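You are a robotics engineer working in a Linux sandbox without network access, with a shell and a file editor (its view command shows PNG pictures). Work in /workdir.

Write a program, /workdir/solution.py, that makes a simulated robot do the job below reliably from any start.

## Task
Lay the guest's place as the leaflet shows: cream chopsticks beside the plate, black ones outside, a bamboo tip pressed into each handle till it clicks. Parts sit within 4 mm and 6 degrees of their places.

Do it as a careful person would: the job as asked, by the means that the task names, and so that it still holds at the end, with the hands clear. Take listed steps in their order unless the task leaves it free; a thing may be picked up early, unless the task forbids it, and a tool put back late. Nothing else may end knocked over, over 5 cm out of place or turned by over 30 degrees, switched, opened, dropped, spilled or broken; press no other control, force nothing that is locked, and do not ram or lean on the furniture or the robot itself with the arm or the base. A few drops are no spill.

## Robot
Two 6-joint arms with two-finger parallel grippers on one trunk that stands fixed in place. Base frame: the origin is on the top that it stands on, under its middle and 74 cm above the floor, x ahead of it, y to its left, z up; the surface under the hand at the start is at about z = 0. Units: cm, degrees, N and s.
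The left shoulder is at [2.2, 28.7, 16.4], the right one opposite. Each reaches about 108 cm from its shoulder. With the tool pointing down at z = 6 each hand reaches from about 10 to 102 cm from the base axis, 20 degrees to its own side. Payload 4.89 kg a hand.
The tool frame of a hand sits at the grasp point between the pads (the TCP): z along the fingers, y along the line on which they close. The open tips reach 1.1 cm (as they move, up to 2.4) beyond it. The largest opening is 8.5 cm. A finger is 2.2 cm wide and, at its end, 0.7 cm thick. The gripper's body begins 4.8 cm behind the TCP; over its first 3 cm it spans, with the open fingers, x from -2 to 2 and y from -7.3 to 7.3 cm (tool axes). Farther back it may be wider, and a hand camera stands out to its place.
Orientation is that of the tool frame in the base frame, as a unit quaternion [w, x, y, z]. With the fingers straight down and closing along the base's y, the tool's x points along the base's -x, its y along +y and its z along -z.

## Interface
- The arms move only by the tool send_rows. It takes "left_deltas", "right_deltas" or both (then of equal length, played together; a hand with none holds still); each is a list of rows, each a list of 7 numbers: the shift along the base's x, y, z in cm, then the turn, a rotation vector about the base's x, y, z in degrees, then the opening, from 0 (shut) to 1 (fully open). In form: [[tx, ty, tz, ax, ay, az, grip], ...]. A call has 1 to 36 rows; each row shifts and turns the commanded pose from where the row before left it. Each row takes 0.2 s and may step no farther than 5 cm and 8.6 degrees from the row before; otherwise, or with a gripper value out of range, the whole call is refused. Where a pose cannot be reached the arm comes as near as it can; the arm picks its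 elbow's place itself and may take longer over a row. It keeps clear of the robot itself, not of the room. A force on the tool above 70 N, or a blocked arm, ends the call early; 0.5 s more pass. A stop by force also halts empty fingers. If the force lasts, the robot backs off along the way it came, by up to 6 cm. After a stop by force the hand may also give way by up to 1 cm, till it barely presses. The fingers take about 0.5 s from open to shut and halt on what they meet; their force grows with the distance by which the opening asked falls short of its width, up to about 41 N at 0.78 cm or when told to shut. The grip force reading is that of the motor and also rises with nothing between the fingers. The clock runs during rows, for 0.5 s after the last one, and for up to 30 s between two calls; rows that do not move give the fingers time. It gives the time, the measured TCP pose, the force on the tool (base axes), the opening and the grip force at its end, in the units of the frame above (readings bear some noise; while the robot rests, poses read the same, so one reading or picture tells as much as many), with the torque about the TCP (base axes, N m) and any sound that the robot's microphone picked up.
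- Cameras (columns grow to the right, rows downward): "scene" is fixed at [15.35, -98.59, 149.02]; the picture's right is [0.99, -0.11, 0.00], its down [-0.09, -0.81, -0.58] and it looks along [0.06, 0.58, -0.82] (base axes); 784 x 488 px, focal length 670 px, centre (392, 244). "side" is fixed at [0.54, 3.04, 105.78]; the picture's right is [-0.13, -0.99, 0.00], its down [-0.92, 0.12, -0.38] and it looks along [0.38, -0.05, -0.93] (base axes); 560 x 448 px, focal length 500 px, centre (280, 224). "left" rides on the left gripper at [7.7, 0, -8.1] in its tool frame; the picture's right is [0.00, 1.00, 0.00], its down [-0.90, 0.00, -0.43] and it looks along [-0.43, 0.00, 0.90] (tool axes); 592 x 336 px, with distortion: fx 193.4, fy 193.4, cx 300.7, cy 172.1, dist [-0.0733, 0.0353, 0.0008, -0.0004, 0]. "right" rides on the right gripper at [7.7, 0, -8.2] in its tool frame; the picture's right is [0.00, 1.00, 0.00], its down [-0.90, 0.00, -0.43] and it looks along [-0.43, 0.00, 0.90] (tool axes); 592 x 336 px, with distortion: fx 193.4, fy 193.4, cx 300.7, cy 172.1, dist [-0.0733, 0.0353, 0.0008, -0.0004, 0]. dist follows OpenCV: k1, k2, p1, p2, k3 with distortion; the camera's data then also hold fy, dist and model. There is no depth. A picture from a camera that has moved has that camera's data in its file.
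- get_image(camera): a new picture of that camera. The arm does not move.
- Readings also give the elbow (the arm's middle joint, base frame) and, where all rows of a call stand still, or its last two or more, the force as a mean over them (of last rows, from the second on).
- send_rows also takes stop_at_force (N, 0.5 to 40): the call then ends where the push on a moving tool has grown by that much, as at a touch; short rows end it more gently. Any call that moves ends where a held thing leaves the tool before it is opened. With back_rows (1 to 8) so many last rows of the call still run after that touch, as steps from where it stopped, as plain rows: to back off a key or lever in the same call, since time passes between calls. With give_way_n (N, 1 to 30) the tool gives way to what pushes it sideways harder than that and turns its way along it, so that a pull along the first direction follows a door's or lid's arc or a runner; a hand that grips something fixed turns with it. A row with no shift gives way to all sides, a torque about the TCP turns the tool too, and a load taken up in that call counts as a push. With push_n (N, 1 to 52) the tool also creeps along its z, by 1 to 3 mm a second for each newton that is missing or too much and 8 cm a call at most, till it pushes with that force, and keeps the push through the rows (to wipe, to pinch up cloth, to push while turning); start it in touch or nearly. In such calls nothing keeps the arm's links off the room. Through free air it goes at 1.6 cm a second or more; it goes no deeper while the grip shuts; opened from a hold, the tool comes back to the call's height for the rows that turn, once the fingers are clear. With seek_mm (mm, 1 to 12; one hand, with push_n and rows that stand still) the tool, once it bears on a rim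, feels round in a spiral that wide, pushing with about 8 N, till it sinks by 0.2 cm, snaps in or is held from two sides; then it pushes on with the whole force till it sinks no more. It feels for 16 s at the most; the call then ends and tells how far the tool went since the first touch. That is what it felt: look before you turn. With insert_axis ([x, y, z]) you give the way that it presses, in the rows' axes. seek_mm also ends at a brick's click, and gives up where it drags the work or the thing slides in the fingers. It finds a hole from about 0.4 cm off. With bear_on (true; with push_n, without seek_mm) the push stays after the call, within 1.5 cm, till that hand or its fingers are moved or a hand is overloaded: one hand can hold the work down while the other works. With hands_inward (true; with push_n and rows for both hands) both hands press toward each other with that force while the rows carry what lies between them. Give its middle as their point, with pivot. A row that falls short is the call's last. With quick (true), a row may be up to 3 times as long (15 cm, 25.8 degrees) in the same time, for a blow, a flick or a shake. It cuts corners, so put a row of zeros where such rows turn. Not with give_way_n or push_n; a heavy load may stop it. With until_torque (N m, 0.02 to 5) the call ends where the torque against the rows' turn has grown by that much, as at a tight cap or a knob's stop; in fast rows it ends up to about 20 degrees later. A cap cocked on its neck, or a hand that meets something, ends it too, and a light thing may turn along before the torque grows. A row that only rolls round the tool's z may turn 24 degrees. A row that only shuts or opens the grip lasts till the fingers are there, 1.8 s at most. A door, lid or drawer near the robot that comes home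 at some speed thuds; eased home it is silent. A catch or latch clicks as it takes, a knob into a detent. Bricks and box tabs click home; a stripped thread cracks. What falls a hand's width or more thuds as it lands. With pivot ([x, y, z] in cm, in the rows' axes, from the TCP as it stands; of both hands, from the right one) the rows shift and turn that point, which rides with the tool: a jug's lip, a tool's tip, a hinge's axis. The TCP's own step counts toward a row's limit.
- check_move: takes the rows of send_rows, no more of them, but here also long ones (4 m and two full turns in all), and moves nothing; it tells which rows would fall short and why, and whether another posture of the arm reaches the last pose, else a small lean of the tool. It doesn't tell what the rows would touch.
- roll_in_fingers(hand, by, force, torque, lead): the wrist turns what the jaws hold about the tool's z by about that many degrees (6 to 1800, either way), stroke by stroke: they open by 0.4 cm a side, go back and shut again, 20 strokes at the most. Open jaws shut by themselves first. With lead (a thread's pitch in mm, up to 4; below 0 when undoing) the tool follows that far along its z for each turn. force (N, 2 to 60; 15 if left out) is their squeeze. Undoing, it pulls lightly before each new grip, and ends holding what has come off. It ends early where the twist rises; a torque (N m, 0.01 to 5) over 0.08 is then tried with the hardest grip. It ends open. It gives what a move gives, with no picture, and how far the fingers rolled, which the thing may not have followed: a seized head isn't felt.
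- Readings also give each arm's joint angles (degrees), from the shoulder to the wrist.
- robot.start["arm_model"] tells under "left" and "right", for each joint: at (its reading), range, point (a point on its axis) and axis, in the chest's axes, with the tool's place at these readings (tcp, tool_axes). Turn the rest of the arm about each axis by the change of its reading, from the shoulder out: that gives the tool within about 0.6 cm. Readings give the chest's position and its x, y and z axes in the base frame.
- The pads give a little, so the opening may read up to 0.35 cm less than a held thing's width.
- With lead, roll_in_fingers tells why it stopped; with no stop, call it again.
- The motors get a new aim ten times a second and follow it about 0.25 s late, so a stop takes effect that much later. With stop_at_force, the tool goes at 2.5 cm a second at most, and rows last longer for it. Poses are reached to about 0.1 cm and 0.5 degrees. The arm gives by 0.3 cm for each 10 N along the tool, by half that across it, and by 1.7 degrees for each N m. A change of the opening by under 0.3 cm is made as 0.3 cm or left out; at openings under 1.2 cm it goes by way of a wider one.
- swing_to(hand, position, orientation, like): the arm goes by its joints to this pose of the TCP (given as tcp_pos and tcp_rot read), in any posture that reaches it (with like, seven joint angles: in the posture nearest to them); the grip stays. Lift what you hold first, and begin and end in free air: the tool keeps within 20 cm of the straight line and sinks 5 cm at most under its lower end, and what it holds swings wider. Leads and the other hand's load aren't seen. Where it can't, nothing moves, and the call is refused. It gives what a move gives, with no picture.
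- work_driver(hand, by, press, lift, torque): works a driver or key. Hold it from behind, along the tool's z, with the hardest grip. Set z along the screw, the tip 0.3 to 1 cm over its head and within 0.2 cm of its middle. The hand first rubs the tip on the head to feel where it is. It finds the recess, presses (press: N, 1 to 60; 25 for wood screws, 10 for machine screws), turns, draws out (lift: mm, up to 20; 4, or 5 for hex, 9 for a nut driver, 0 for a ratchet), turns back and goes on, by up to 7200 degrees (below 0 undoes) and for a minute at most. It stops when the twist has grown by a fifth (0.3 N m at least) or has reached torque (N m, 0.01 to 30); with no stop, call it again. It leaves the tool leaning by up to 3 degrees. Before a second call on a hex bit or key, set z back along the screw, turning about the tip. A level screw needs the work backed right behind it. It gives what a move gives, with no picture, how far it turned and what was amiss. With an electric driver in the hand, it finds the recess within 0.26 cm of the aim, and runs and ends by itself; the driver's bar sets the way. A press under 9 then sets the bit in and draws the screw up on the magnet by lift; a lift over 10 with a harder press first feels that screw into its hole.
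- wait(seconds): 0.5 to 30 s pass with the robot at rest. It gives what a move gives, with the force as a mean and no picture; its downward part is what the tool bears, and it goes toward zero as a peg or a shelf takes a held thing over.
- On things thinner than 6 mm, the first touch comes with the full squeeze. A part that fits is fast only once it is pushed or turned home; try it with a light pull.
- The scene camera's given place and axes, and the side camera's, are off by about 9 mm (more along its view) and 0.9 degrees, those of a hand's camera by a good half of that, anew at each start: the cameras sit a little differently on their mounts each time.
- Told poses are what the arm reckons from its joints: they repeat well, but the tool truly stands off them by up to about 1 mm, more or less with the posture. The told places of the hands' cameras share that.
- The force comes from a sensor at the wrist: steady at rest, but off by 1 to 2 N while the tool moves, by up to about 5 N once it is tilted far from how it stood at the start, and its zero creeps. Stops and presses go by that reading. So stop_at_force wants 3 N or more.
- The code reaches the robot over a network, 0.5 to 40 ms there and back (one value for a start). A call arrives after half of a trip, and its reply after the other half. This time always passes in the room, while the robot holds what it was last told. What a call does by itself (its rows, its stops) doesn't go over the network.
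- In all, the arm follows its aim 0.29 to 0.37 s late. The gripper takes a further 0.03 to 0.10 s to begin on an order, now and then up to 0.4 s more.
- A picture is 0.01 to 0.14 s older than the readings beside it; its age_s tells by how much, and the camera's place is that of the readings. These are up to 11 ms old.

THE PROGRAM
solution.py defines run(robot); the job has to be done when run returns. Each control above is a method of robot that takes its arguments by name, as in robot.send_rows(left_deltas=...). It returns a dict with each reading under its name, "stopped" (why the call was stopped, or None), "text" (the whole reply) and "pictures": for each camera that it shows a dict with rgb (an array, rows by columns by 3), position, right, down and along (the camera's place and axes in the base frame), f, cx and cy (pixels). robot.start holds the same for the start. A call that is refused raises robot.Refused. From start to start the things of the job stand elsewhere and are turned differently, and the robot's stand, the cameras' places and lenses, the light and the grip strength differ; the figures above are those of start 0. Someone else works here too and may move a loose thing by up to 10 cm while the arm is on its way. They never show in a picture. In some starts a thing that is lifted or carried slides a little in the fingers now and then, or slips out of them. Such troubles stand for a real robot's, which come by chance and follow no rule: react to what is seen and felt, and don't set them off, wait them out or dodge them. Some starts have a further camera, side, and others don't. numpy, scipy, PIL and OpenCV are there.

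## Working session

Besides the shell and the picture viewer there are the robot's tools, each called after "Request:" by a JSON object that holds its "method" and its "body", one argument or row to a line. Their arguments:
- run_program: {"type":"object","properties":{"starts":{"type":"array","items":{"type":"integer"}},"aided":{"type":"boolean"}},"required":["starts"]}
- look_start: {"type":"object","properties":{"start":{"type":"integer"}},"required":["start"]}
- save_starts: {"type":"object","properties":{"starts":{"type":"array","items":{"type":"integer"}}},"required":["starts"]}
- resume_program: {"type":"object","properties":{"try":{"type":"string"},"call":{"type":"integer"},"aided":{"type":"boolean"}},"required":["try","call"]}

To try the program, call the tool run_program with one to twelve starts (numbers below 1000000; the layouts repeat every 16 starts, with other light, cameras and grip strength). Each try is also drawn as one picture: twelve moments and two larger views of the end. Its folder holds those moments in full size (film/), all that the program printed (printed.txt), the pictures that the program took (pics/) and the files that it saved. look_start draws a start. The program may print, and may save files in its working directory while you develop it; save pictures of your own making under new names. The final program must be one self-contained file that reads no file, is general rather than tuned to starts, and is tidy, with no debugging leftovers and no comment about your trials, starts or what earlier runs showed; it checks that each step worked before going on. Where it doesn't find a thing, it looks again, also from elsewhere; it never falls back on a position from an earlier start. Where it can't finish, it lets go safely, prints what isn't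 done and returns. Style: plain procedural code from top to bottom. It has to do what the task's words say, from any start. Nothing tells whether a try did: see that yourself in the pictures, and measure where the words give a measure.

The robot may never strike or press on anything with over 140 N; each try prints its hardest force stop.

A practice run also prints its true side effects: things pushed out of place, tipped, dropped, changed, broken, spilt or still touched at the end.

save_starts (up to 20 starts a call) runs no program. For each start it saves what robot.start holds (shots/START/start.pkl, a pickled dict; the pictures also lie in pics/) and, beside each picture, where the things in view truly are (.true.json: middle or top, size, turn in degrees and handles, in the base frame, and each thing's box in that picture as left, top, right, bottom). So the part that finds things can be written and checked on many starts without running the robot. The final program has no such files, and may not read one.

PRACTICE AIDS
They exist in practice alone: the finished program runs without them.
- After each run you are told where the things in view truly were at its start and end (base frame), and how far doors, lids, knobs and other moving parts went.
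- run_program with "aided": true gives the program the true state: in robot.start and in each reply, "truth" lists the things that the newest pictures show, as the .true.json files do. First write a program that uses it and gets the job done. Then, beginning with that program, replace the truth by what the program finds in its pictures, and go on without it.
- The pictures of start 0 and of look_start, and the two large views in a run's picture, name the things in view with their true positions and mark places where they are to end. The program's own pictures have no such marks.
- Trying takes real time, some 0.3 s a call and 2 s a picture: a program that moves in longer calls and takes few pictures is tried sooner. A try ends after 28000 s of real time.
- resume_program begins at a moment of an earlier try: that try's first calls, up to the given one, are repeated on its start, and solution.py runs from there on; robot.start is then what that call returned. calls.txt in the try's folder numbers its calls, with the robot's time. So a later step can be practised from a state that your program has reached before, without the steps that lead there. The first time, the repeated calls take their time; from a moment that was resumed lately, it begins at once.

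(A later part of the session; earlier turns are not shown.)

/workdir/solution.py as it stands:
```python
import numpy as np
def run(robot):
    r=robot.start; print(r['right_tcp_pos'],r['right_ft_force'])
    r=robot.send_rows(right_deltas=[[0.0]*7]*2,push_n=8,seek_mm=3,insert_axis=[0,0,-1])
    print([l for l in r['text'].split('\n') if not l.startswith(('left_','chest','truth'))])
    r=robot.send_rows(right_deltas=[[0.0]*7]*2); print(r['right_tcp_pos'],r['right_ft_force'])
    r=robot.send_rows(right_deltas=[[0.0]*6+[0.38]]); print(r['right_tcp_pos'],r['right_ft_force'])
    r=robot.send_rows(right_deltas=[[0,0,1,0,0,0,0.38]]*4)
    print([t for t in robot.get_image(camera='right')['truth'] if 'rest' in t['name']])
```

```bash
cd /workdir/dev; ls; cat mk.sh; wc -l p*.py dbg.py; cat p1_base.py
```

```text
aid.py
cal.py
dbg.py
dn.py
ds.py
dv.py
ed.py
kin.py
layouts.pkl
mk.sh
old
p1_base.py
p2_board.py
p3_things.py
p4_search.py
p5_plan.py
p6_survey.py
p7_steps.py
probe1.py
t10.py
t11.py
t7.py
t8.py
t9.py
t9b.py
tf.py
ts.py
#!/bin/bash
cd /workdir/dev
case $1 in
 dbg) cat p[0-9]_*.py dbg.py > ../solution.py;;
 survey) cat p[0-9]_*.py dbg.py > ../solution.py; echo "STOP_AFTER_SURVEY = True" >> ../solution.py;;
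 final) cat p[0-9]_*.py > ../solution.py;;
esac
python3 -m pyflakes ../solution.py 2>/dev/null; python3 -c "import ast;ast.parse(open('/workdir/solution.py').read())"; wc -l ../solution.py
  284 p1_base.py
   87 p2_board.py
  117 p3_things.py
  123 p4_search.py
  170 p5_plan.py
  137 p6_survey.py
  200 p7_steps.py
   21 probe1.py
  124 dbg.py
 1263 total
"""Lay a guest's place: chopstick rest, handles, bamboo tips, cup and plate, in the leaflet's order.

A hand pose is [x, y, z, yaw, tilt, lean] (cm, degrees). At zero angles the fingers point down, close
along y, and the camera sits behind them, looking towards +x. Tilt turns the hand about the line on
which it closes (its top goes forward), lean turns it sideways.
The place of a thing is [x, y, z, yaw, slope]. Board points are (u, v, height), as the guest sees them.
"""
from contextlib import suppress
from itertools import islice
from types import SimpleNamespace

import cv2
import numpy as np
from scipy import ndimage
from scipy.optimize import least_squares
from scipy.spatial.transform import Rotation

HANDS = ("left", "right")
SIDE = {"left": 1, "right": -1}
UP = np.array([0.0, 0.0, 1.0])
CAMERA = np.array([7.7, 0.0, -8.15])
JAWS = 8.5
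FINGER_REACH = 2.43
FINGER_HALF = 1.1

BOARD_TOP = 1.0
BORDER_HALF = (16.36, 13.385)
PLATE_SPOT, PLATE_RING = (-7.76, -4.79), 7.3
CUP_SPOT, CUP_RING = (-7.76, 8.18), 3.01
REST_SPOT, FRAME_HALF, FRAME_TOP = (8.2, 5.47), (6.415, 1.337), 0.285
LANES = (3.7, 6.3, 10.1, 12.7)
DASH_V, BUTT_V = -10.77, -10.5

ORIGIN = np.zeros(5)
STICK_SLOPE = 4.1
SEATED = 11.15
LIFT = 0.3
TOLERANCE = 0.28
ROUNDS = 10
# Places for a hand's camera, sweep by sweep: ahead of the board's middle, out to the hand's side, height and yaw.
SWEEPS = ([(2, out, 30, 90) for out in (3, 13, 23, 33, 43)],
          [(ahead, out, 30, 0) for out in (7, 21, 35) for ahead in (-3, 8)],
          [(7, out, 25, 90) for out in (8, 18, 28, 38, 48)])
HANDLES = ("cream", "black")
STICKS = (*HANDLES, "tip")

# Half length, half width, half height and the radius of the rounding.
SHAPES = {"rest": (6.2, 1.1, 0.9, 0.0), "cream": (8.25, 0.45, 0.45, 0.0), "black": (8.25, 0.45, 0.45, 0.0),
          "tip": (4.33, 0.3, 0.3, 0.0), "cup": (0.0, 0.0, 2.6, 2.8), "plate": (0.0, 0.0, 1.2, 7.0)}
# The height of a part's middle on its tray, the jaws' opening round it and their width when they hold it.
STORED = {"rest": 1.4, "cream": 2.2, "black": 2.2, "tip": 2.0, "cup": 3.1, "plate": 1.7}
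OPENING = {"rest": 3.2, "cream": 1.45, "black": 1.45, "tip": 1.35, "cup": 8.5, "plate": 1.6}
GRIPPED = {"rest": 2.2, "cream": 0.9, "black": 0.9, "tip": 0.55, "cup": 5.5, "plate": 0.5}
# The evidence from which on a thing counts as found.
SURE = {"rest": 0.7, "cream": 0.7, "black": 0.5, "tip": 0.85, "cup": 0.8, "plate": 0.7}
RIMS = {"cup": (2.83, 2.49), "plate": (7.0,)}
# How far below its top a thing's rounded edges show.
ROUNDING = {"rest": 0.12, "cream": 0.13, "black": 0.13, "tip": 0.0, "cup": 0.07, "plate": 0.33}
FERRULE = 6.85
TIP_RADII = ((-3.12, -3.08, 4.3), (0.215, 0.29, 0.16))
NOTCH_EDGES = (1.11, 2.69, 3.71, 5.29)
REST_PROFILE = ((0.3, 0.9), (0.8, 0.9), (1.9, 0.1), (3.0, 0.9), (3.4, 0.9), (4.5, 0.1), (5.6, 0.9))

# Colours, as logarithms against the table's grey: red and blue over green, their spread, and the
# brightness at which a likeness begins and at which it is full.
COLOURS = {"rest": (-0.19, -0.09, 0.15, -1.4, -0.6), "cream": (0.05, -0.08, 0.17, -0.5, 0.5),
           "black": (0.0, 0.0, 0.14, 0.5, -0.7), "tip": (0.14, -0.33, 0.2, -0.9, -0.1),
           "cup": (0.03, -0.09, 0.17, -0.9, 0.3), "plate": (0.03, -0.09, 0.17, -0.9, 0.3),
           "board": (1.4, -0.1, 0.8, -3.0, -2.5)}

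# What a fit to the gold lines may change of the board's place (5 numbers) and the camera's mount (6).
# A turn of the mount about the hand's axis is left out with the board: the two look just the same.
FREE_BOARD = np.eye(11)[[0, 1, 3]]
FREE_BOTH = np.vstack([FREE_BOARD, np.eye(11)[5:9], np.r_[np.zeros(9), 0.90, 0.43]])
FREE_CAMERA = 0.1 * np.eye(11)[5:]
PROFILE = np.arange(-18, 18.01, 0.25)
CELL = 0.25
GROUND = np.stack(np.meshgrid(np.arange(0, 72, CELL), np.arange(-66, 66, CELL), [0.0], indexing="ij"), -1)[:, :, 0]


class Setback(Exception):
    """Something is not as expected: the hands let go and the table is looked over again."""


# ---------------------------------------------------------------- geometry

def wrap(angle, period=360.0):
    return (angle + period / 2) % period - period / 2


def heading(yaw, slope=0.0):
    yaw, slope = np.radians([yaw, slope])
    return np.array([np.cos(yaw) * np.cos(slope), np.sin(yaw) * np.cos(slope), np.sin(slope)])


def bearing(vector):
    return np.degrees(np.arctan2(vector[1], vector[0]))


def thing_axes(place):
    """Columns: along the thing, to its left, up."""
    along, left = heading(place[3], place[4]), heading(place[3] + 90)
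    return np.column_stack([along, left, np.cross(along, left)])


def to_base(place, points):
    return np.asarray(points, float) @ thing_axes(place).T + place[:3]


def to_thing(place, points):
    return (np.asarray(points, float) - place[:3]) @ thing_axes(place)


def tool_axes(pose):
    return Rotation.from_euler("ZYX", pose[3:], degrees=True).as_matrix() * [-1, 1, -1]


def pose_of(position, axes):
    return np.r_[position, Rotation.from_matrix(axes * [-1, 1, -1]).as_euler("ZYX", degrees=True)]


def carried(pose, start, end):
    """The hand pose that brings a thing, held at that pose, from one place to another."""
    return pose_of(to_base(end, to_thing(start, pose[:3])), thing_axes(end) @ thing_axes(start).T @ tool_axes(pose))


def riding(place, start, end):
    """Where a held thing is once the hand has gone from one pose to another."""
    turn = tool_axes(end) @ tool_axes(start).T
    along = turn @ thing_axes(place)[:, 0]
    return np.r_[end[:3] + turn @ (place[:3] - start[:3]), bearing(along), np.degrees(np.arcsin(along[2]))]


def moved(pose, shift):
    return np.r_[pose[:3] + shift, pose[3:]]


def backed(pose, distance):
    return moved(pose, -distance * tool_axes(pose)[:, 2])


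def displaced(place, along=0.0, left=0.0, up=0.0, yaw=0.0, slope=0.0):
    return np.r_[to_base(place, [along, left, up]), place[3] + yaw, place[4] + slope]


def turned_about(place):
    return np.r_[place[:3], place[3] + 180, -place[4]]


def camera_pose(point, yaw, tilt):
    """The pose that has the hand's camera at the point."""
    pose = np.r_[point, yaw, tilt, 0.0]
    return moved(pose, -tool_axes(pose) @ CAMERA)


# ---------------------------------------------------------------- motion

def reading(job, hand, name):
    return np.array(job.reply[f"{hand}_{name}"], float)


def measured_pose(job, hand):
    w, x, y, z = reading(job, hand, "tcp_rot")
    return unwound(hand, pose_of(reading(job, hand, "tcp_pos"), Rotation.from_quat([x, y, z, w]).as_matrix()))


def shoulder(hand):
    return np.array([6.0, 42.0 * SIDE[hand], 16.4])


def arm_heading(hand, pose):
    """The direction in which the arm stretches from its base for this pose."""
    wrist = backed(pose, 24.2)[:3] - shoulder(hand)
    return bearing(wrist) + SIDE[hand] * np.degrees(np.arcsin(min(1.0, 13.4 / np.hypot(*wrist[:2]))))


def wrist_joints(hand, pose):
    """The arm's last three joints, from the hand inwards."""
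    sideways = heading(arm_heading(hand, pose) + 90)
    link = np.cross(tool_axes(pose)[:, 2], sideways)
    return np.cumsum([backed(pose, 24.2)[:3], -10.0 * link / np.linalg.norm(link), 12.7 * SIDE[hand] * sideways], 0)


def unwound(hand, pose):
    """The same pose, with the yaw that the last joint reaches without passing its stop."""
    middle = arm_heading(hand, pose)
    return np.r_[pose[:3], middle + wrap(pose[3] - middle), pose[4:]]


def rows_through(start, poses, grip, step, turn):
    rows = []
    for pose in poses:
        change = pose - start
        count = max(1, int(np.ceil(max(np.linalg.norm(change[:3]) / step, np.linalg.norm(change[3:]) / turn))))
        for k in range(count):
            before, after = (tool_axes(start + change * j / count) for j in (k, k + 1))
            rows.append([*change[:3] / count, *Rotation.from_matrix(after @ before.T).as_rotvec(degrees=True), grip])
        start = pose
    return [[float(value) for value in row] for row in rows]


def send(job, hand, rows, **options):
    """Plays the rows. True if they were cut short."""
    try:
        job.reply = job.robot.send_rows(**{f"{hand}_deltas": rows}, **options)
    except job.robot.Refused as refusal:
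        raise Setback(f"a move of the {hand} hand was refused") from refusal
    return bool(job.reply["stopped"])


def go(job, hand, *poses, step=4.0, turn=7.0, **options):
    """Moves through the poses in free air."""
    poses = [unwound(hand, pose) for pose in poses]
    rows = rows_through(job.aim[hand], poses, job.grip[hand], step, turn)
    stopped = any(send(job, hand, rows[k:k + 36], **options) for k in range(0, len(rows), 36))
    job.aim[hand] = measured_pose(job, hand)
    miss = job.aim[hand] - poses[-1]
    if stopped or np.linalg.norm(miss[:3]) > 0.7 or np.abs(miss[3:]).max() > 3:
        raise Setback(f"the {hand} hand was held up on its way")
    job.aim[hand] = poses[-1] + miss / 2


def feel(job, hand, shift, force, step=0.1):
    """Shifts the hand slowly, till the push on it has grown by the force. True at such a touch."""
    rows = rows_through(job.aim[hand], [moved(job.aim[hand], shift)], job.grip[hand], max(step, np.linalg.norm(shift) / 35), 1)
    touched = send(job, hand, rows, stop_at_force=force)
    job.aim[hand] = measured_pose(job, hand)
    return touched


def set_jaws(job, hand, width):
    if job.grip[hand] != width / JAWS:
        job.grip[hand] = width / JAWS
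        send(job, hand, [[0.0] * 6 + [job.grip[hand]]])


def reachable(job, **paths):
    """Whether the arms can follow these paths, one hand after the other, and keep clear of each other."""
    rows = {hand: rows_through(job.aim[hand], [unwound(hand, pose) for pose in path], job.grip[hand], 100.0, 60.0)
            for hand, path in paths.items()}
    turns = {f"{hand}_deltas": [row if mover == hand else [0.0] * 6 + [job.grip[hand]] for mover in rows for row in rows[mover]]
             for hand in rows}
    try:
        return "every row is in reach" in job.robot.check_move(**turns)["text"]
    except job.robot.Refused:
        return False


# ---------------------------------------------------------------- cameras

def look(job, hand):
    """A picture from the hand's camera, placed by the hand's own pose so that the two agree."""
    job.reply = {**job.reply, **job.robot.get_image(camera=hand)}
    picture, pose = job.reply["pictures"][hand], measured_pose(job, hand)
    view = SimpleNamespace(hand=hand, rgb=picture["rgb"].astype(np.float32), grey=job.grey[hand], layers={}, tcp=pose[:3],
                           told_at=pose[:3] + tool_axes(pose) @ CAMERA, jaws=float(reading(job, hand, "width")),
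                           told_axes=Rotation.from_matrix([picture["right"], picture["down"], picture["along"]]).as_matrix(),
                           focal=np.array([picture["f"], picture.get("fy", picture["f"])]),
                           centre=np.array([picture["cx"], picture["cy"]]), dist=picture.get("dist", np.zeros(5)))
    return mounted(view, job.mount[hand])


def mounted(view, mount):
    """The view, corrected for how the camera sits on its mount (shift and turn in its own axes)."""
    view.at = view.told_at + mount[:3] @ view.told_axes
    view.axes = Rotation.from_rotvec(mount[3:], degrees=True).as_matrix() @ view.told_axes
    return view


def project(view, points):
    local = (points - view.at) @ view.axes.T
    depth = np.maximum(local[..., 2], 0.1)
    x, y = np.clip(local[..., 0] / depth, -2.2, 2.2), np.clip(local[..., 1] / depth, -2.2, 2.2)
    k1, k2, p1, p2, k3 = view.dist
    r2 = x * x + y * y
    radial = 1 + r2 * (k1 + r2 * (k2 + r2 * k3))
    bent = [x * radial + 2 * p1 * x * y + p2 * (r2 + 2 * x * x), y * radial + p1 * (r2 + 2 * y * y) + 2 * p2 * x * y]
    return np.stack(bent, -1) * view.focal + view.centre


def sample(image, pixels):
    flat = pixels.reshape(len(pixels), -1, 2).astype(np.float32)
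    values = cv2.remap(image, flat, None, cv2.INTER_LINEAR, borderMode=cv2.BORDER_REPLICATE)
    return values.reshape(pixels.shape[:-1] + image.shape[2:]).astype(np.float32)
```

```bash
cd /workdir/dev; cat p5_plan.py p7_steps.py
```

```text
# ---------------------------------------------------------------- keeping clear

def hand_balls(hand, pose, jaws):
    """Balls (x, y, z, radius) that cover the fingers, the gripper, its camera and the wrist."""
    half = jaws / 2
    finger = [(x * (1.1 - r), half + r, FINGER_REACH - back, r) for x in (-1, 0, 1) for back, r in ((0.4, 0.36), (1.45, 0.68), (2.6, 0.68))]
    finger += [(0, half + 1.2, -1.4, 1.1), (0, 0.7 * half + 2.3, -3.6, 1.5), (0, 0.2 * half + 4.5, -6.6, 1.9)]
    balls = np.array([(x, side * y, z, r) for x, y, z, r in finger for side in (-1, 1)]
                     + [(0, 0, -8, 3.4), (0, 0, -13, 4.4), (0, 0, -19, 4.4), (8.2, 0, -9.5, 2.8), (5, 0, -12, 2.8)], float)
    balls[:, :3] = pose[:3] + balls[:, :3] @ tool_axes(pose).T
    return np.vstack([balls, np.c_[wrist_joints(hand, pose), [5.5] * 3]])


def thing_balls(kind, place):
    length, _, height, radius = SHAPES[kind]
    size = min(height, 1.2)
    ring = [heading(angle) * (radius - size) + (size - height) * UP for angle in range(0, 360, 20)]
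    points = to_base(place, ring if radius else np.outer(np.linspace(-length, length, 15), [1, 0, 0]))
    return np.c_[points, np.full(len(points), size)]


def clearance(job, balls, ignored=()):
    """The least distance from the balls to the leaflet, the walls, the camera pole and the parts."""
    boxes = job.fixtures + [(part.place, SHAPES[part.kind]) for part in job.parts
                            if part.place is not None and not any(part is other for other in ignored)]
    gaps = []
    for place, shape in boxes:
        out = np.maximum(np.abs(to_thing(place, balls[:, :3])) - shape[:3], 0)
        gaps.append(np.hypot(np.maximum(np.hypot(out[:, 0], out[:, 1]) - shape[3], 0), out[:, 2]) - balls[:, 3])
    return np.min(gaps, initial=np.inf)


def has_room(job, hand, pose, jaws, ignored):
    """Whether the hand fits there: the fingers by a hair, all the rest by a good margin."""
    balls = hand_balls(hand, pose, jaws)
    balls[:, 3] += np.where(balls[:, 3] > 1, 0.8, 0.1)
    span = np.linalg.norm(wrist_joints(hand, pose)[2] - shoulder(hand))
    return 15 < span < 80 and clearance(job, balls, ignored) > 0


def way_to(job, hand, pose):
    """A path up, across and down to the pose, no higher than it takes to keep the hand and its load clear."""
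    start, end, load = job.aim[hand], unwound(hand, pose), job.load[hand]

    def clear(at):
        balls = hand_balls(hand, at, reading(job, hand, "width"))
        if load:
            balls = np.vstack([balls, thing_balls(load.part.kind, riding(load.part.place, load.pose, at))])
        return np.min(balls[:, 2] - balls[:, 3]) > 3.2 and clearance(job, balls, [load.part, load.part.mate] if load else []) > 1.0

    def paths():
        for height in (6, 8, 10, 13, 17, 22, 30, 40):
            upright = [moved(p, max(height - p[2], 0) * UP) for p in (start, end)]
            slanted = [backed(p, max(height - p[2], 0) / -tool_axes(p)[2, 2]) for p in (start, end)]
            middle = np.r_[38.0, (upright[0] + upright[1])[1:] / 2]
            for path in (upright, [upright[0], middle, upright[1]], slanted) if height >= min(start[2], end[2], 40) - 4 else ():
                if all(clear(a + (b - a) * k) for a, b in zip(path, path[1:]) for k in np.linspace(0, 1, 20)):
                    yield path + [end]

    return next((path for path in islice(paths(), 6) if reachable(job, **{hand: path})), None)


def travel(job, hand, *poses):
    """Goes to the first of the poses to which there is a clear way."""
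    for pose in poses:
        path = way_to(job, hand, pose)
        if path:
            return go(job, hand, *path, **({"step": 2.0, "turn": 5.0} if job.load[hand] else {}))
    raise Setback(f"the {hand} hand has no clear way")


def look_from(job, hand, poses):
    """A view from the first of the poses that the hand can get to."""
    travel(job, hand, *(pose for pose in poses if has_room(job, hand, pose, reading(job, hand, "width"), [])))
    return look(job, hand)


def park(job, hand, high=False):
    pose = np.array([40.0, 10, 55, 0, 0, 0] if high and hand == "left" else
                    [34.0, 35, 35, 0, 0, 0] if hand == "left" else [30.0, -62, 30, 0, 0, 0])
    if np.linalg.norm(job.aim[hand][:3] - pose[:3]) > 1:
        travel(job, hand, pose)


def other(hand):
    return HANDS[hand == "left"]


# ---------------------------------------------------------------- grasps, as poses about a part's middle

def pinch(along, below, tilt, yaw=0.0, roll=0.0):
    """Grips a long part from above, with the fingers' lowest corner that far below its middle."""
    depth = FINGER_REACH - (below - FINGER_HALF * abs(np.sin(np.radians(tilt)))) / np.cos(np.radians(tilt))
    axes = Rotation.from_euler("x", roll, degrees=True).as_matrix() @ tool_axes([0, 0, 0, yaw, tilt, 0])
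    return backed(pose_of([along, 0, 0], axes), depth)


def rim_pinch(direction, side):
    """Grips the plate's rim from that direction, with one finger under it and one inside."""
    point = 6.9 * heading(direction) + 1.1 * UP - 1.4 * heading(direction, 38)
    return backed(np.r_[point, direction + 90 * side, 0, 52 * side], 2.4)


def grasps(kind):
    """The ways to grip a part, the best first."""
    if kind == "rest":
        return [pinch(along, 0.35, tilt, yaw) for along, tilt in ((0, 25), (3.2, 25), (-3.2, 25), (3.2, 33), (-3.2, 33), (0, 8))
                for yaw in (0, 180)]
    if kind in HANDLES:
        return [pinch(along, 0.45, tilt, yaw) for along in (0, 2.5, -2.5) for yaw in (0, 180) for tilt in (8, 22, -8)]
    if kind == "tip":
        return [pinch(0.35, 1.05, tilt, 0, roll) for tilt in (20, 10) for roll in (0, 18, -18)]
    if kind == "cup":
        return [np.array([0, 0, 1.2, yaw, tilt, 0]) for tilt in (0, 15) for yaw in (0, -45, 45, -90, 90, -135, 135, 180)]
    return [rim_pinch(direction, side) for direction in range(-180, 180, 20) for side in (1, -1)]


def usable(job, hand, grasp, part, place):
    """The hand's poses before and at this grip of the part, if there is room for both."""
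    pose = carried(grasp, ORIGIN, place)
    poses = [backed(pose, 4.5), pose]
    return poses if all(has_room(job, hand, p, OPENING[part.kind], [part, part.mate]) for p in poses) else None


def target(job, part, turn=0.0):
    u, v, height, yaw, slope = part.goal
    return np.r_[to_base(job.board, [u, v, height]), job.board[3] + yaw + turn, slope]


def plan_carry(job, part):
    """Picks the hand, the grasp and, for a part that looks the same turned, its turn on the board."""
    turns = {"rest": (0, 180), "cup": range(0, 360, 45), "plate": range(0, 360, 20)}.get(part.kind, (0,))
    for hand in HANDS if SHAPES[part.kind][3] else HANDS[::-1]:
        park(job, other(hand), high=part.place[1] > 25)
        set_jaws(job, hand, OPENING[part.kind])
        options = []
        for rank, grasp in enumerate(grasps(part.kind)):
            take = usable(job, hand, grasp, part, part.place)
            for turn in turns if take else ():
                leave = usable(job, hand, grasp, part, target(job, part, turn))
                if leave:
                    swing = abs(unwound(hand, take[1])[3] - unwound(hand, leave[1])[3])
                    stray = sum(np.hypot(*(backed(p[1], 24)[:2] - job.board[:2])) for p in (take, leave))
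                    options.append((swing / 60 + (stray / 8 if part.kind == "plate" else rank), grasp, turn, take, leave))
        for _, grasp, turn, take, leave in sorted(options, key=lambda option: option[0])[:40]:
            if reachable(job, **{hand: [backed(take[1], 10), take[1], moved(take[1], 2 * UP), moved(leave[1], 8 * UP), leave[1]]}):
                return hand, grasp, turn
    raise Setback(f"no hand can take the {part.name}")


def plan_joining(job, tip):
    """Picks the hand that brings the tip, its grasp, and the other hand's hold on the handle."""
    handle = tip.mate
    holds = [pinch(-2.5, 0.45, -8), pinch(-2.5, 0.55, -20), pinch(-2.5, 0.55, 22, 180), pinch(-4.5, 0.55, -25)]
    for hand in HANDS if 35 < wrap(handle.place[3]) < 170 else HANDS[::-1]:
        park(job, other(hand))
        set_jaws(job, hand, OPENING["tip"])
        set_jaws(job, other(hand), OPENING[handle.kind])
        for grasp in grasps("tip"):
            take = usable(job, hand, grasp, tip, tip.place)
            leave = usable(job, hand, grasp, tip, displaced(handle.place, SEATED))
            if not (take and leave and reachable(job, **{hand: [moved(take[0], 8 * UP), take[1]]})):
                continue
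            for hold in holds:
                keep = usable(job, other(hand), hold, handle, handle.place)
                if keep and reachable(job, **{hand: [moved(leave[1], 8 * UP), leave[1]], other(hand): [moved(keep[1], 8 * UP), keep[1]]}):
                    return hand, grasp, hold
    raise Setback(f"the hands cannot bring the {tip.name} to its handle")


# ---------------------------------------------------------------- taking and laying

def holds(job, hand, part):
    return abs(reading(job, hand, "width") - GRIPPED[part.kind]) < 0.3


def take(job, hand, part, grasp):
    """Looks at the part from close by, grips it and checks the grip."""
    travel(job, hand, backed(carried(grasp, ORIGIN, part.place), 4.5))
    part.place = sight([look(job, hand)], part.kind, part.place, (2.5, 1.0, 0, 5, 0))
    pose = carried(grasp, ORIGIN, part.place)
    go(job, hand, backed(pose, 4.0))
    if feel(job, hand, (pose - job.aim[hand])[:3], 5.0, step=0.2):
        short = np.linalg.norm((pose - job.aim[hand])[:3])
        go(job, hand, backed(job.aim[hand], 0.25 if short < 1.2 else 3.0), step=0.3)
        if short >= 1.2:
            raise Setback(f"something is in the way to the {part.name}")
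    job.load[hand] = SimpleNamespace(part=part, pose=measured_pose(job, hand), home=job.aim[hand])
    set_jaws(job, hand, 0.0)
    if not holds(job, hand, part):
        raise Setback(f"the fingers did not get the {part.name}")


def sight_load(job, hand, views, slack):
    """Sees how the part sits in the fingers now."""
    load, pose = job.load[hand], measured_pose(job, hand)
    if not holds(job, hand, load.part):
        raise Setback(f"the {load.part.name} has slipped")
    load.part.place, load.pose = sight(views, load.part.kind, riding(load.part.place, load.pose, pose), slack), pose


def release(job, hand):
    """Opens the fingers and draws them off the part."""
    load, job.load[hand] = job.load[hand], None
    load.part.place = riding(load.part.place, load.pose, measured_pose(job, hand))
    set_jaws(job, hand, OPENING[load.part.kind])
    go(job, hand, backed(job.aim[hand], 4.5), step=0.7)


def set_down(job, hand, part, turn=0.0):
    """Lines the held part up above its place and lowers it till it stands; the rest has to sink into its frame."""
    load = job.load[hand]
    for _ in range(4):
        view = look(job, hand)
        sight_board(job, view)
        sight_load(job, hand, [view], (2.5, 0.3, 0.8 * (part.kind in RIMS), 0.5, 0))
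        goal = target(job, part, turn)
        pose = carried(load.pose, part.place, goal)
        go(job, hand, np.r_[pose[:2], job.aim[hand][2], pose[3:]], step=0.5, turn=2.0)
        feel(job, hand, (pose[2] - 0.7 - job.aim[hand][2]) * UP, 3.0)
        if part.kind != "rest" or job.aim[hand][2] - pose[2] < 0.22:
            release(job, hand)
            part.place[[2, 4]] = goal[[2, 4]]
            job.covered.add(part.kind)
            return
        go(job, hand, moved(job.aim[hand], 1.5 * UP), step=0.5)
    raise Setback(f"the {part.name} does not settle in its place")


def lay(job, part):
    for tolerance in (0.18, 0.22, TOLERANCE, TOLERANCE):
        hand, grasp, turn = plan_carry(job, part)
        take(job, hand, part, grasp)
        go(job, hand, moved(job.aim[hand], 2 * UP), step=0.5)
        above = moved(carried(job.load[hand].pose, part.place, target(job, part, turn)), 2 * UP)
        if error(job, part, part.place) > 1.5 or abs(wrap(above[3] - job.aim[hand][3])) > 10:
            travel(job, hand, above)
        set_down(job, hand, part, turn)
        if inspect(job, hand, part) < tolerance:
            return
    raise Setback(f"the {part.name} does not stay in its place")


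# ---------------------------------------------------------------- joining

def look_from_aside(job, hand, handle):
    """A view of the handle's mouth from the side, which shows how high the other hand holds the tip."""
    near = np.sign(to_thing(handle.place, shoulder(hand))[1])
    points = [to_base(handle.place, [along, 13 * side, 14]) for along in (0, -4, -8) for side in (near, -near)]
    poses = [camera_pose(point, handle.place[3], -10) for point in points]
    return look_from(job, hand, [pose for pose in poses if reachable(job, **{hand: [moved(pose, 5 * UP), pose]})])


def press_home(job, hand, tip, handle_place, rise):
    """Presses the tip along the handle, aiming that much above its mouth. True if it clicked; if not, draws it back."""
    load, axis = job.load[hand], thing_axes(handle_place)[:, 0]
    go(job, hand, *(carried(load.pose, tip.place, displaced(handle_place, SEATED + gap, up=rise)) for gap in (3.2, 1.85)), step=0.5, turn=2.0)
    start = job.aim[hand]
    for _ in range(2):
        feel(job, hand, -2.6 * axis, 14)
        depth = (start - job.aim[hand])[:3] @ axis
        if "snap" in job.reply["text"] or "click" in job.reply["text"]:
            feel(job, hand, 0.05 * (reading(job, hand, "ft_force") @ axis) * axis, 40, step=0.3)
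            return True
        if not 1.4 < depth < 2.5:
            break
    feel(job, hand, (depth + 1.8) * axis, 40, step=0.3)
    return False


def join(job, tip):
    """One hand holds the handle just clear of the rest while the other presses the tip into it."""
    handle = tip.mate
    hand, grasp, hold = plan_joining(job, tip)
    helper = other(hand)
    take(job, hand, tip, grasp)
    go(job, hand, moved(job.aim[hand], 2 * UP), step=0.5)
    travel(job, hand, carried(job.load[hand].pose, tip.place, displaced(handle.place, SEATED + 3.6, up=0.8)))
    for rise in (0.0, 0.0, -0.15, 0.15):
        aside = look_from_aside(job, helper, handle)
        take(job, helper, handle, hold)
        go(job, helper, moved(job.aim[helper], LIFT * UP), step=0.1)
        view = look(job, hand)
        sight_board(job, view)
        for each in (view, aside):
            fit_board([each], job.board, job.mount[each.hand], job.covered, FREE_CAMERA)
        sight_load(job, hand, [view, aside], (1.5, 0.3, 1.0, 0, 7))
        lifted = riding(handle.place, job.load[helper].pose, measured_pose(job, helper))
        tip.clicked = press_home(job, hand, tip, sight([view], handle.kind, lifted, (0.8, 0.5, 0, 1.5, 0)), rise)
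        if tip.clicked:
            release(job, hand)
        set_down(job, helper, handle)
        if tip.clicked:
            park(job, helper)
            return None if inspect(job, hand, handle) < 0.22 else lay(job, handle)
    raise Setback(f"the {tip.name} does not click home")


def let_go(job):
    """Puts down what the hands hold, where it came from if they can get there, and lifts them."""
    for hand in sorted(HANDS, key=lambda hand: not (job.load[hand] and job.load[hand].part.kind == "tip")):
        load = job.load[hand]
        if load and holds(job, hand, load.part):
            if np.hypot(*(job.aim[hand] - load.home)[:2]) > 1.0:
                path = way_to(job, hand, moved(load.home, 2 * UP))
                if path:
                    go(job, hand, *path, step=2.0, turn=5.0)
            feel(job, hand, min(load.home[2] - 1.0 - job.aim[hand][2], -0.3) * UP, 3.0)
        if load:
            release(job, hand)
    for hand in HANDS:
        if job.aim[hand][2] < 14:
            go(job, hand, backed(job.aim[hand], 14 - job.aim[hand][2]), step=2.0)


# ---------------------------------------------------------------- the job

def new_part(name, kind, goal, mate=None):
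    return SimpleNamespace(name=name, kind=kind, goal=goal, mate=mate, place=None, clicked=False, done=False)


def list_parts():
    """The parts in the leaflet's order, each with its place on the board."""
    handles = [new_part(f"{kind} handle {k + 1}", kind, (u, BUTT_V + 8.3, 1.04, 90, STICK_SLOPE))
               for k, (kind, u) in enumerate(zip(("cream", "cream", "black", "black"), LANES))]
    tips = [new_part(f"tip {k + 1}", "tip", (u, BUTT_V + 8.3 + SEATED, 1.85, 90, STICK_SLOPE), handles[k])
            for k, u in enumerate(LANES)]
    for tip in tips:
        tip.mate.mate = tip
    return [new_part("chopstick rest", "rest", (*REST_SPOT, 0.9, 0, 0)), *handles, *tips,
            new_part("cup", "cup", (*CUP_SPOT, 2.6, 0, 0)), new_part("plate", "plate", (*PLATE_SPOT, 1.2, 0, 0))]


def work(job):
    """Looks the table over and does what is still to do. True if there was nothing."""
    let_go(job)
    survey(job)
    undone = [part for part in job.parts if not part.done]
    for part in undone:
        if not part.clicked:
            (join if part.kind == "tip" else lay)(job, part)
        part.done = True
    return not undone


def run(robot):
    job = SimpleNamespace(robot=robot, reply=robot.start, parts=list_parts(), board=None, covered=set(), fixtures=[], table=None,
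                          aim={}, grip=dict.fromkeys(HANDS, 1.0), load=dict.fromkeys(HANDS),
                          mount=dict.fromkeys(HANDS, np.zeros(6)), grey=dict.fromkeys(HANDS, np.full(3, 110.0)))
    for hand in HANDS:
        job.aim[hand] = measured_pose(job, hand)
    for hand in HANDS:
        raised = np.r_[job.aim[hand][:2], max(job.aim[hand][2], 35.0), job.aim[hand][3:]]
        go(job, hand, raised, np.r_[38.0, raised[1:]])
    for _ in range(ROUNDS):
        try:
            if work(job):
                break
        except Setback as setback:
            print(f"Setback: {setback}.")
    try:
        let_go(job)
        for hand in HANDS:
            park(job, hand)
    except Setback as setback:
        print(f"Setback: {setback}.")
    undone = [part.name for part in job.parts if not part.done]
    print("Not done: " + ", ".join(undone) + "." if undone else "The place is laid.")
```

```bash
cd /workdir/dev; cat p2_board.py p3_things.py
```

```text
def in_sight(view, points):
    """Which points fall in the part of the picture that the gripper leaves free."""
    column, row = np.moveaxis(project(view, points), -1, 0)
    local = (points - view.at) @ view.axes.T
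    inside = (local[..., 2] > 4) & (np.abs(column - 296) < 288) & (np.abs(row - 154) < 146)
    aside = np.abs(column - project(view, view.tcp)[0])
    gap = 7.6 * view.jaws - 2
    return inside & ~((row > 192) & (aside > gap) & (aside < gap + 45 + 1.9 * np.maximum(row - 225, 0)))


def crossings(view, points, tangents):
    """The pixels of points on lines, and the lines' normals in the picture (to their right, seen from above)."""
    pixels = project(view, points)
    along = project(view, points + 0.05 * tangents) - pixels
    return pixels, along[:, ::-1] * [-1, 1] / (np.linalg.norm(along, axis=1, keepdims=True) + 1e-9)


def profiles(image, pixels, normals):
    """Samples the image across lines, at the PROFILE steps."""
    across = pixels[:, None] + PROFILE[:, None] * normals[:, None]
    return np.mean([sample(image, across + k * normals[:, None, ::-1] * [-1, 1]) for k in (-1.5, -0.5, 0.5, 1.5)], 0)


def peaks(response, reach):
    """Where each profile's response peaks within the reach, and how high; zero if it only rises to an end."""
    near = np.abs(PROFILE) <= reach + 0.25
    response = response[:, near]
    best = response[:, 1:-1].argmax(1) + 1
    before, top, after = (response[np.arange(len(best)), best + k] for k in (-1, 0, 1))
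    between = np.clip(0.5 * (before - after) / np.minimum(before - 2 * top + after, -1e-9), -1, 1)
    return PROFILE[near][best] + between / 4, np.where((top >= before) & (top >= after), top, 0.0)


def softened(errors, scale):
    """The errors, with the large ones scaled down so that outliers do not pull a fit."""
    return np.sign(errors) * scale * np.sqrt(np.log1p((errors / scale) ** 2))


# ---------------------------------------------------------------- the board

def gold_lines(covered):
    """Points on the board's gold lines, with the lines' directions, but for those that parts cover."""
    lines = [([u, DASH_V, 0], [1, 0, 0]) for u in LANES if "cream" not in covered]
    for kind, (u, v), radius in (("plate", PLATE_SPOT, PLATE_RING), ("cup", CUP_SPOT, CUP_RING)):
        if kind not in covered:
            lines += [(heading(angle) * radius + [u, v, 0], heading(angle + 90)) for angle in np.arange(0, 360, 45 / radius)]
    boxes = [((0, 0), BORDER_HALF, 0.0)] + ([] if "rest" in covered else [(REST_SPOT, FRAME_HALF, FRAME_TOP)])
    for (u, v), (a, b), z in boxes:
        for side in (-1, 1):
            lines += [([u + t, v + side * b, z], [1, 0, 0]) for t in np.arange(0.7 - a, a - 0.6, 0.6)]
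            lines += [([u + side * a, v + t, z], [0, 1, 0]) for t in np.arange(0.7 - b, b - 0.6, 0.6)]
    return np.array(lines, float).transpose(1, 0, 2)


def trace_lines(view, board, lines, reach):
    """The line points that show in the view, with the pixels where they do and their normals."""
    points = to_base(board, lines[0])
    pixels, normals = crossings(view, points, lines[1] @ thing_axes(board).T)
    gold = profiles(view.rgb[..., 1] - view.rgb[..., 2], pixels, normals)
    offsets, strength = peaks(-ndimage.gaussian_filter1d(gold, 6.0, axis=1, order=2) * 36, reach)
    seen = in_sight(view, points)
    seen &= strength > max(1.5, 0.3 * np.percentile(strength[seen], 75) if seen.any() else 0)
    return lines[0][seen], (pixels + offsets[:, None] * normals)[seen], normals[seen]


def fit_board(views, board, mount, covered, free, reaches=(6, 3, 1.5)):
    """Fits the board's place and the camera's mount, as far as they are free, to the gold lines.

    Also gives how many of the lines' points agree.
    """
    lines, state = gold_lines(covered), np.r_[board, mount]

    def misfit(change):
        trial = state + change @ free
        errors = [np.sum((project(mounted(view, trial[5:]), to_base(trial[:5], points)) - pixels) * normals, 1)
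                  for view, (points, pixels, normals) in zip(views, traces)]
        return np.r_[softened(np.concatenate(errors), reach / 5), 0.3 * change]

    for reach in reaches:
        traces = [trace_lines(mounted(view, state[5:]), state[:5], lines, reach) for view in views]
        fit = least_squares(misfit, np.zeros(len(free)))
        state = state + fit.x @ free
    for view in views:
        mounted(view, state[5:])
    return state[:5], state[5:], int(np.sum(np.abs(fit.fun[:-len(free)]) < 0.35))


# ---------------------------------------------------------------- the things

def layers(view, kind):
    """For each pixel, from 0 to 255, how much its colour is that of the kind of thing; then its colour."""
    if kind not in view.layers:
        red, green, blue = np.moveaxis(np.log((cv2.GaussianBlur(view.rgb, (0, 0), 0.6) + 8) / (view.grey + 8)), -1, 0)
        redness, blueness, spread, faint, full = COLOURS[kind]
        tint = np.hypot(red - green - redness, blue - green - blueness) / spread
        likeness = np.clip((green - faint) / (full - faint), 0, 1) / (1 + tint ** 4)
        if kind == "rest":  # its glaze flares white, where the board's flares pink
            likeness = np.maximum(likeness, np.clip((view.rgb.min(2) - 170) / 70, 0, 1) * (view.rgb[..., 1] > view.rgb[..., 0] - 3))
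        view.layers[kind] = np.dstack([255 * likeness, view.rgb]).astype(np.uint8)
    return view.layers[kind]


def outline(kind, eye):
    """A thing's edges as seen from the eye, in its own frame.

    Gives points, the edges' directions (anticlockwise round the thing) and weights: 1 where the thing's
    colour ends at a side, 3 where it does at an end, 0 on other edges.
    """
    length, width, height, radius = SHAPES[kind]
    edges = []
    for angle in range(0, 360, 8) if radius else ():
        bare = kind == "plate" or heading(angle) @ eye < radius + 0.15 * eye[2]
        edges += [(*(heading(angle) * r + height * UP), *heading(angle + 90), bare and r == RIMS[kind][0]) for r in RIMS[kind]]
    for side in () if radius else (-1, 1):
        forth, over = (-side, 0, 0), (0, side, 0)
        if kind == "tip":
            flank = side * np.array([eye[2], -eye[1]]) / np.hypot(eye[1], eye[2])
            edges += [(x, *flank * np.interp(x, *TIP_RADII), *forth, 1) for x in np.arange(-4.0, 4.1, 0.3)]
            edges += [(side * 4.3, y, 0.2 * np.sign(length - side * eye[0]), *over, 3) for y in (-0.03, -0.01, 0.01, 0.03)]
            continue
        if kind == "rest":
            sides = [(end * x, side * 1.07, z, *forth, 1) for end in (-1, 1) for x, z in REST_PROFILE]
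            ends = [(side * 5.92, y, height, *over, 3) for y in (-0.6, 0.0, 0.6)]
            edges += [(side * x, y, height, *over, 0) for x in NOTCH_EDGES for y in (-0.6, 0.0, 0.6)]
        else:
            sides = [(x, side * 0.42, height, *forth, x < FERRULE) for x in [*np.arange(-7.8, 6.8, 0.65), *np.arange(7.0, 8.2, 0.22)]]
            ends = [(side * 8.2 + 0.02, y, height, *over, 3 * (side < 0)) for y in (-0.18, -0.06, 0.06, 0.18)]
            edges += [(FERRULE, side * y, height, 0, 1, 0, 0) for y in (0.03, 0.08, 0.13, 0.18, 0.23)]
        for top, face_shows in ((sides, side * eye[1] > width + 0.1 * eye[2]), (ends, side * eye[0] > length + 0.1 * eye[2])):
            edges += [(*edge[:6], 0) for edge in top] + [(*edge[:2], -height, *edge[3:]) for edge in top[::2]] if face_shows else top
    edges = np.array(edges, float)
    return edges[:, :3] - np.outer(edges[:, 2] > 0, ROUNDING[kind] * UP), edges[:, 3:6], edges[:, 6]


def edges_in(view, kind, place):
    """The thing's edges in the view: their pixels, outward normals and weights, how far the pixels move
    for each unit of displacement, and the pixels to a centimetre there."""
    points, tangents, weights = outline(kind, to_thing(place, view.at))
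    seen = in_sight(view, to_base(place, points))
    points, tangents = points[seen], tangents[seen]
    pixels, normals = crossings(view, to_base(place, points), tangents @ thing_axes(place).T)
    rates = np.array([project(view, to_base(displaced(place, *step), points)) - pixels for step in 0.01 * np.eye(5)]) * 100
    return SimpleNamespace(pixels=pixels, normals=normals, weights=weights[seen], rates=rates,
                           scale=view.focal[0] / np.linalg.norm(to_base(place, points) - view.at, axis=1))


def standing_out(view, kind, place, trials, width):
    """For each trial displacement, how clearly the thing's colour ends within the width of its outline, plus how
    strong the picture's edges are there (each from 0 to 1)."""
    edges = edges_in(view, kind, place)
    if len(edges.pixels) < 12:
        return np.zeros(len(trials))
    pixels = edges.pixels + np.tensordot(trials, edges.rates, 1)
    outward = edges.normals * np.maximum(width * edges.scale, 1.0)[:, None]
    step = sample(layers(view, kind), pixels - outward) - sample(layers(view, kind), pixels + outward)
    contrast = np.abs(step[..., 1]) + np.abs(step[..., 2]) + np.abs(step[..., 3])
    contrast = np.average(contrast / (contrast + 60), 1, np.maximum(edges.weights, 1))
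    return contrast + (np.average(step[..., 0] / 255, 1, edges.weights) if np.count_nonzero(edges.weights) > 7 else contrast / 2)


def match(views, kind, place, slack, effort=1.0):
    """The place, within the slack (along, left, up, yaw, slope), at which the thing stands out best in the views."""
    dice = np.random.default_rng(0)
    for count, share, width in ((2500 * np.count_nonzero(slack), 1.0, 0.2), (3000, 0.4, 0.12), (2000, 0.15, 0.06)):
        trials = dice.uniform(-1, 1, (int(count * effort), 5)) * slack * share
        trials[0] = 0
        scores = sum(standing_out(view, kind, place, trials, width) for view in views)
        place = displaced(place, *trials[scores.argmax()])
    return place


def refine(views, kind, place, slack):
    """Fits the place to the edges in the pictures, to a fraction of a pixel; the outline may look a little swollen or shrunk."""
    free = np.flatnonzero(slack)
    for reach in (2.0, 1.25):
        rates, offsets = [np.zeros((0, len(free) + 1))], [np.zeros(0)]
        for view in views:
            edges = edges_in(view, kind, place)
            if len(edges.pixels):
                slopes = ndimage.gaussian_filter1d(profiles(view.rgb, edges.pixels, edges.normals), 3.0, axis=1, order=1)
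                found, strength = peaks(4 * np.linalg.norm(slopes, axis=2), reach)
                trust = np.sqrt(np.clip((strength - 1.5) / 6, 0, 1))
                rates.append(np.c_[np.sum(edges.rates[free] * edges.normals, 2).T, edges.weights > 0] * trust[:, None])
                offsets.append(found * trust)
        rates, offsets = np.vstack(rates), np.concatenate(offsets)
        fit = least_squares(lambda step: np.r_[softened(rates @ step - offsets, 0.5), 0.3 * step / np.r_[slack[free], 0.5]],
                            np.zeros(len(free) + 1))
        place = displaced(place, *fit.x[:-1] @ np.eye(5)[free])
    return place


def clarity(view, kind, place):
    """How clearly the thing shows there, by its colour and its edges: 0.6 to 1.5 if it does."""
    return standing_out(view, kind, place, np.zeros((1, 5)), 0.18)[0]


def fit_thing(views, kind, place, slack):
    """The thing's place, within about the slack (along, left, up, yaw, slope) of the given one."""
    slack = np.array(slack, float)
    if kind in RIMS:
        slack[1], slack[3:] = slack[0], 0
    return refine(views, kind, match(views, kind, place, slack), slack)
```

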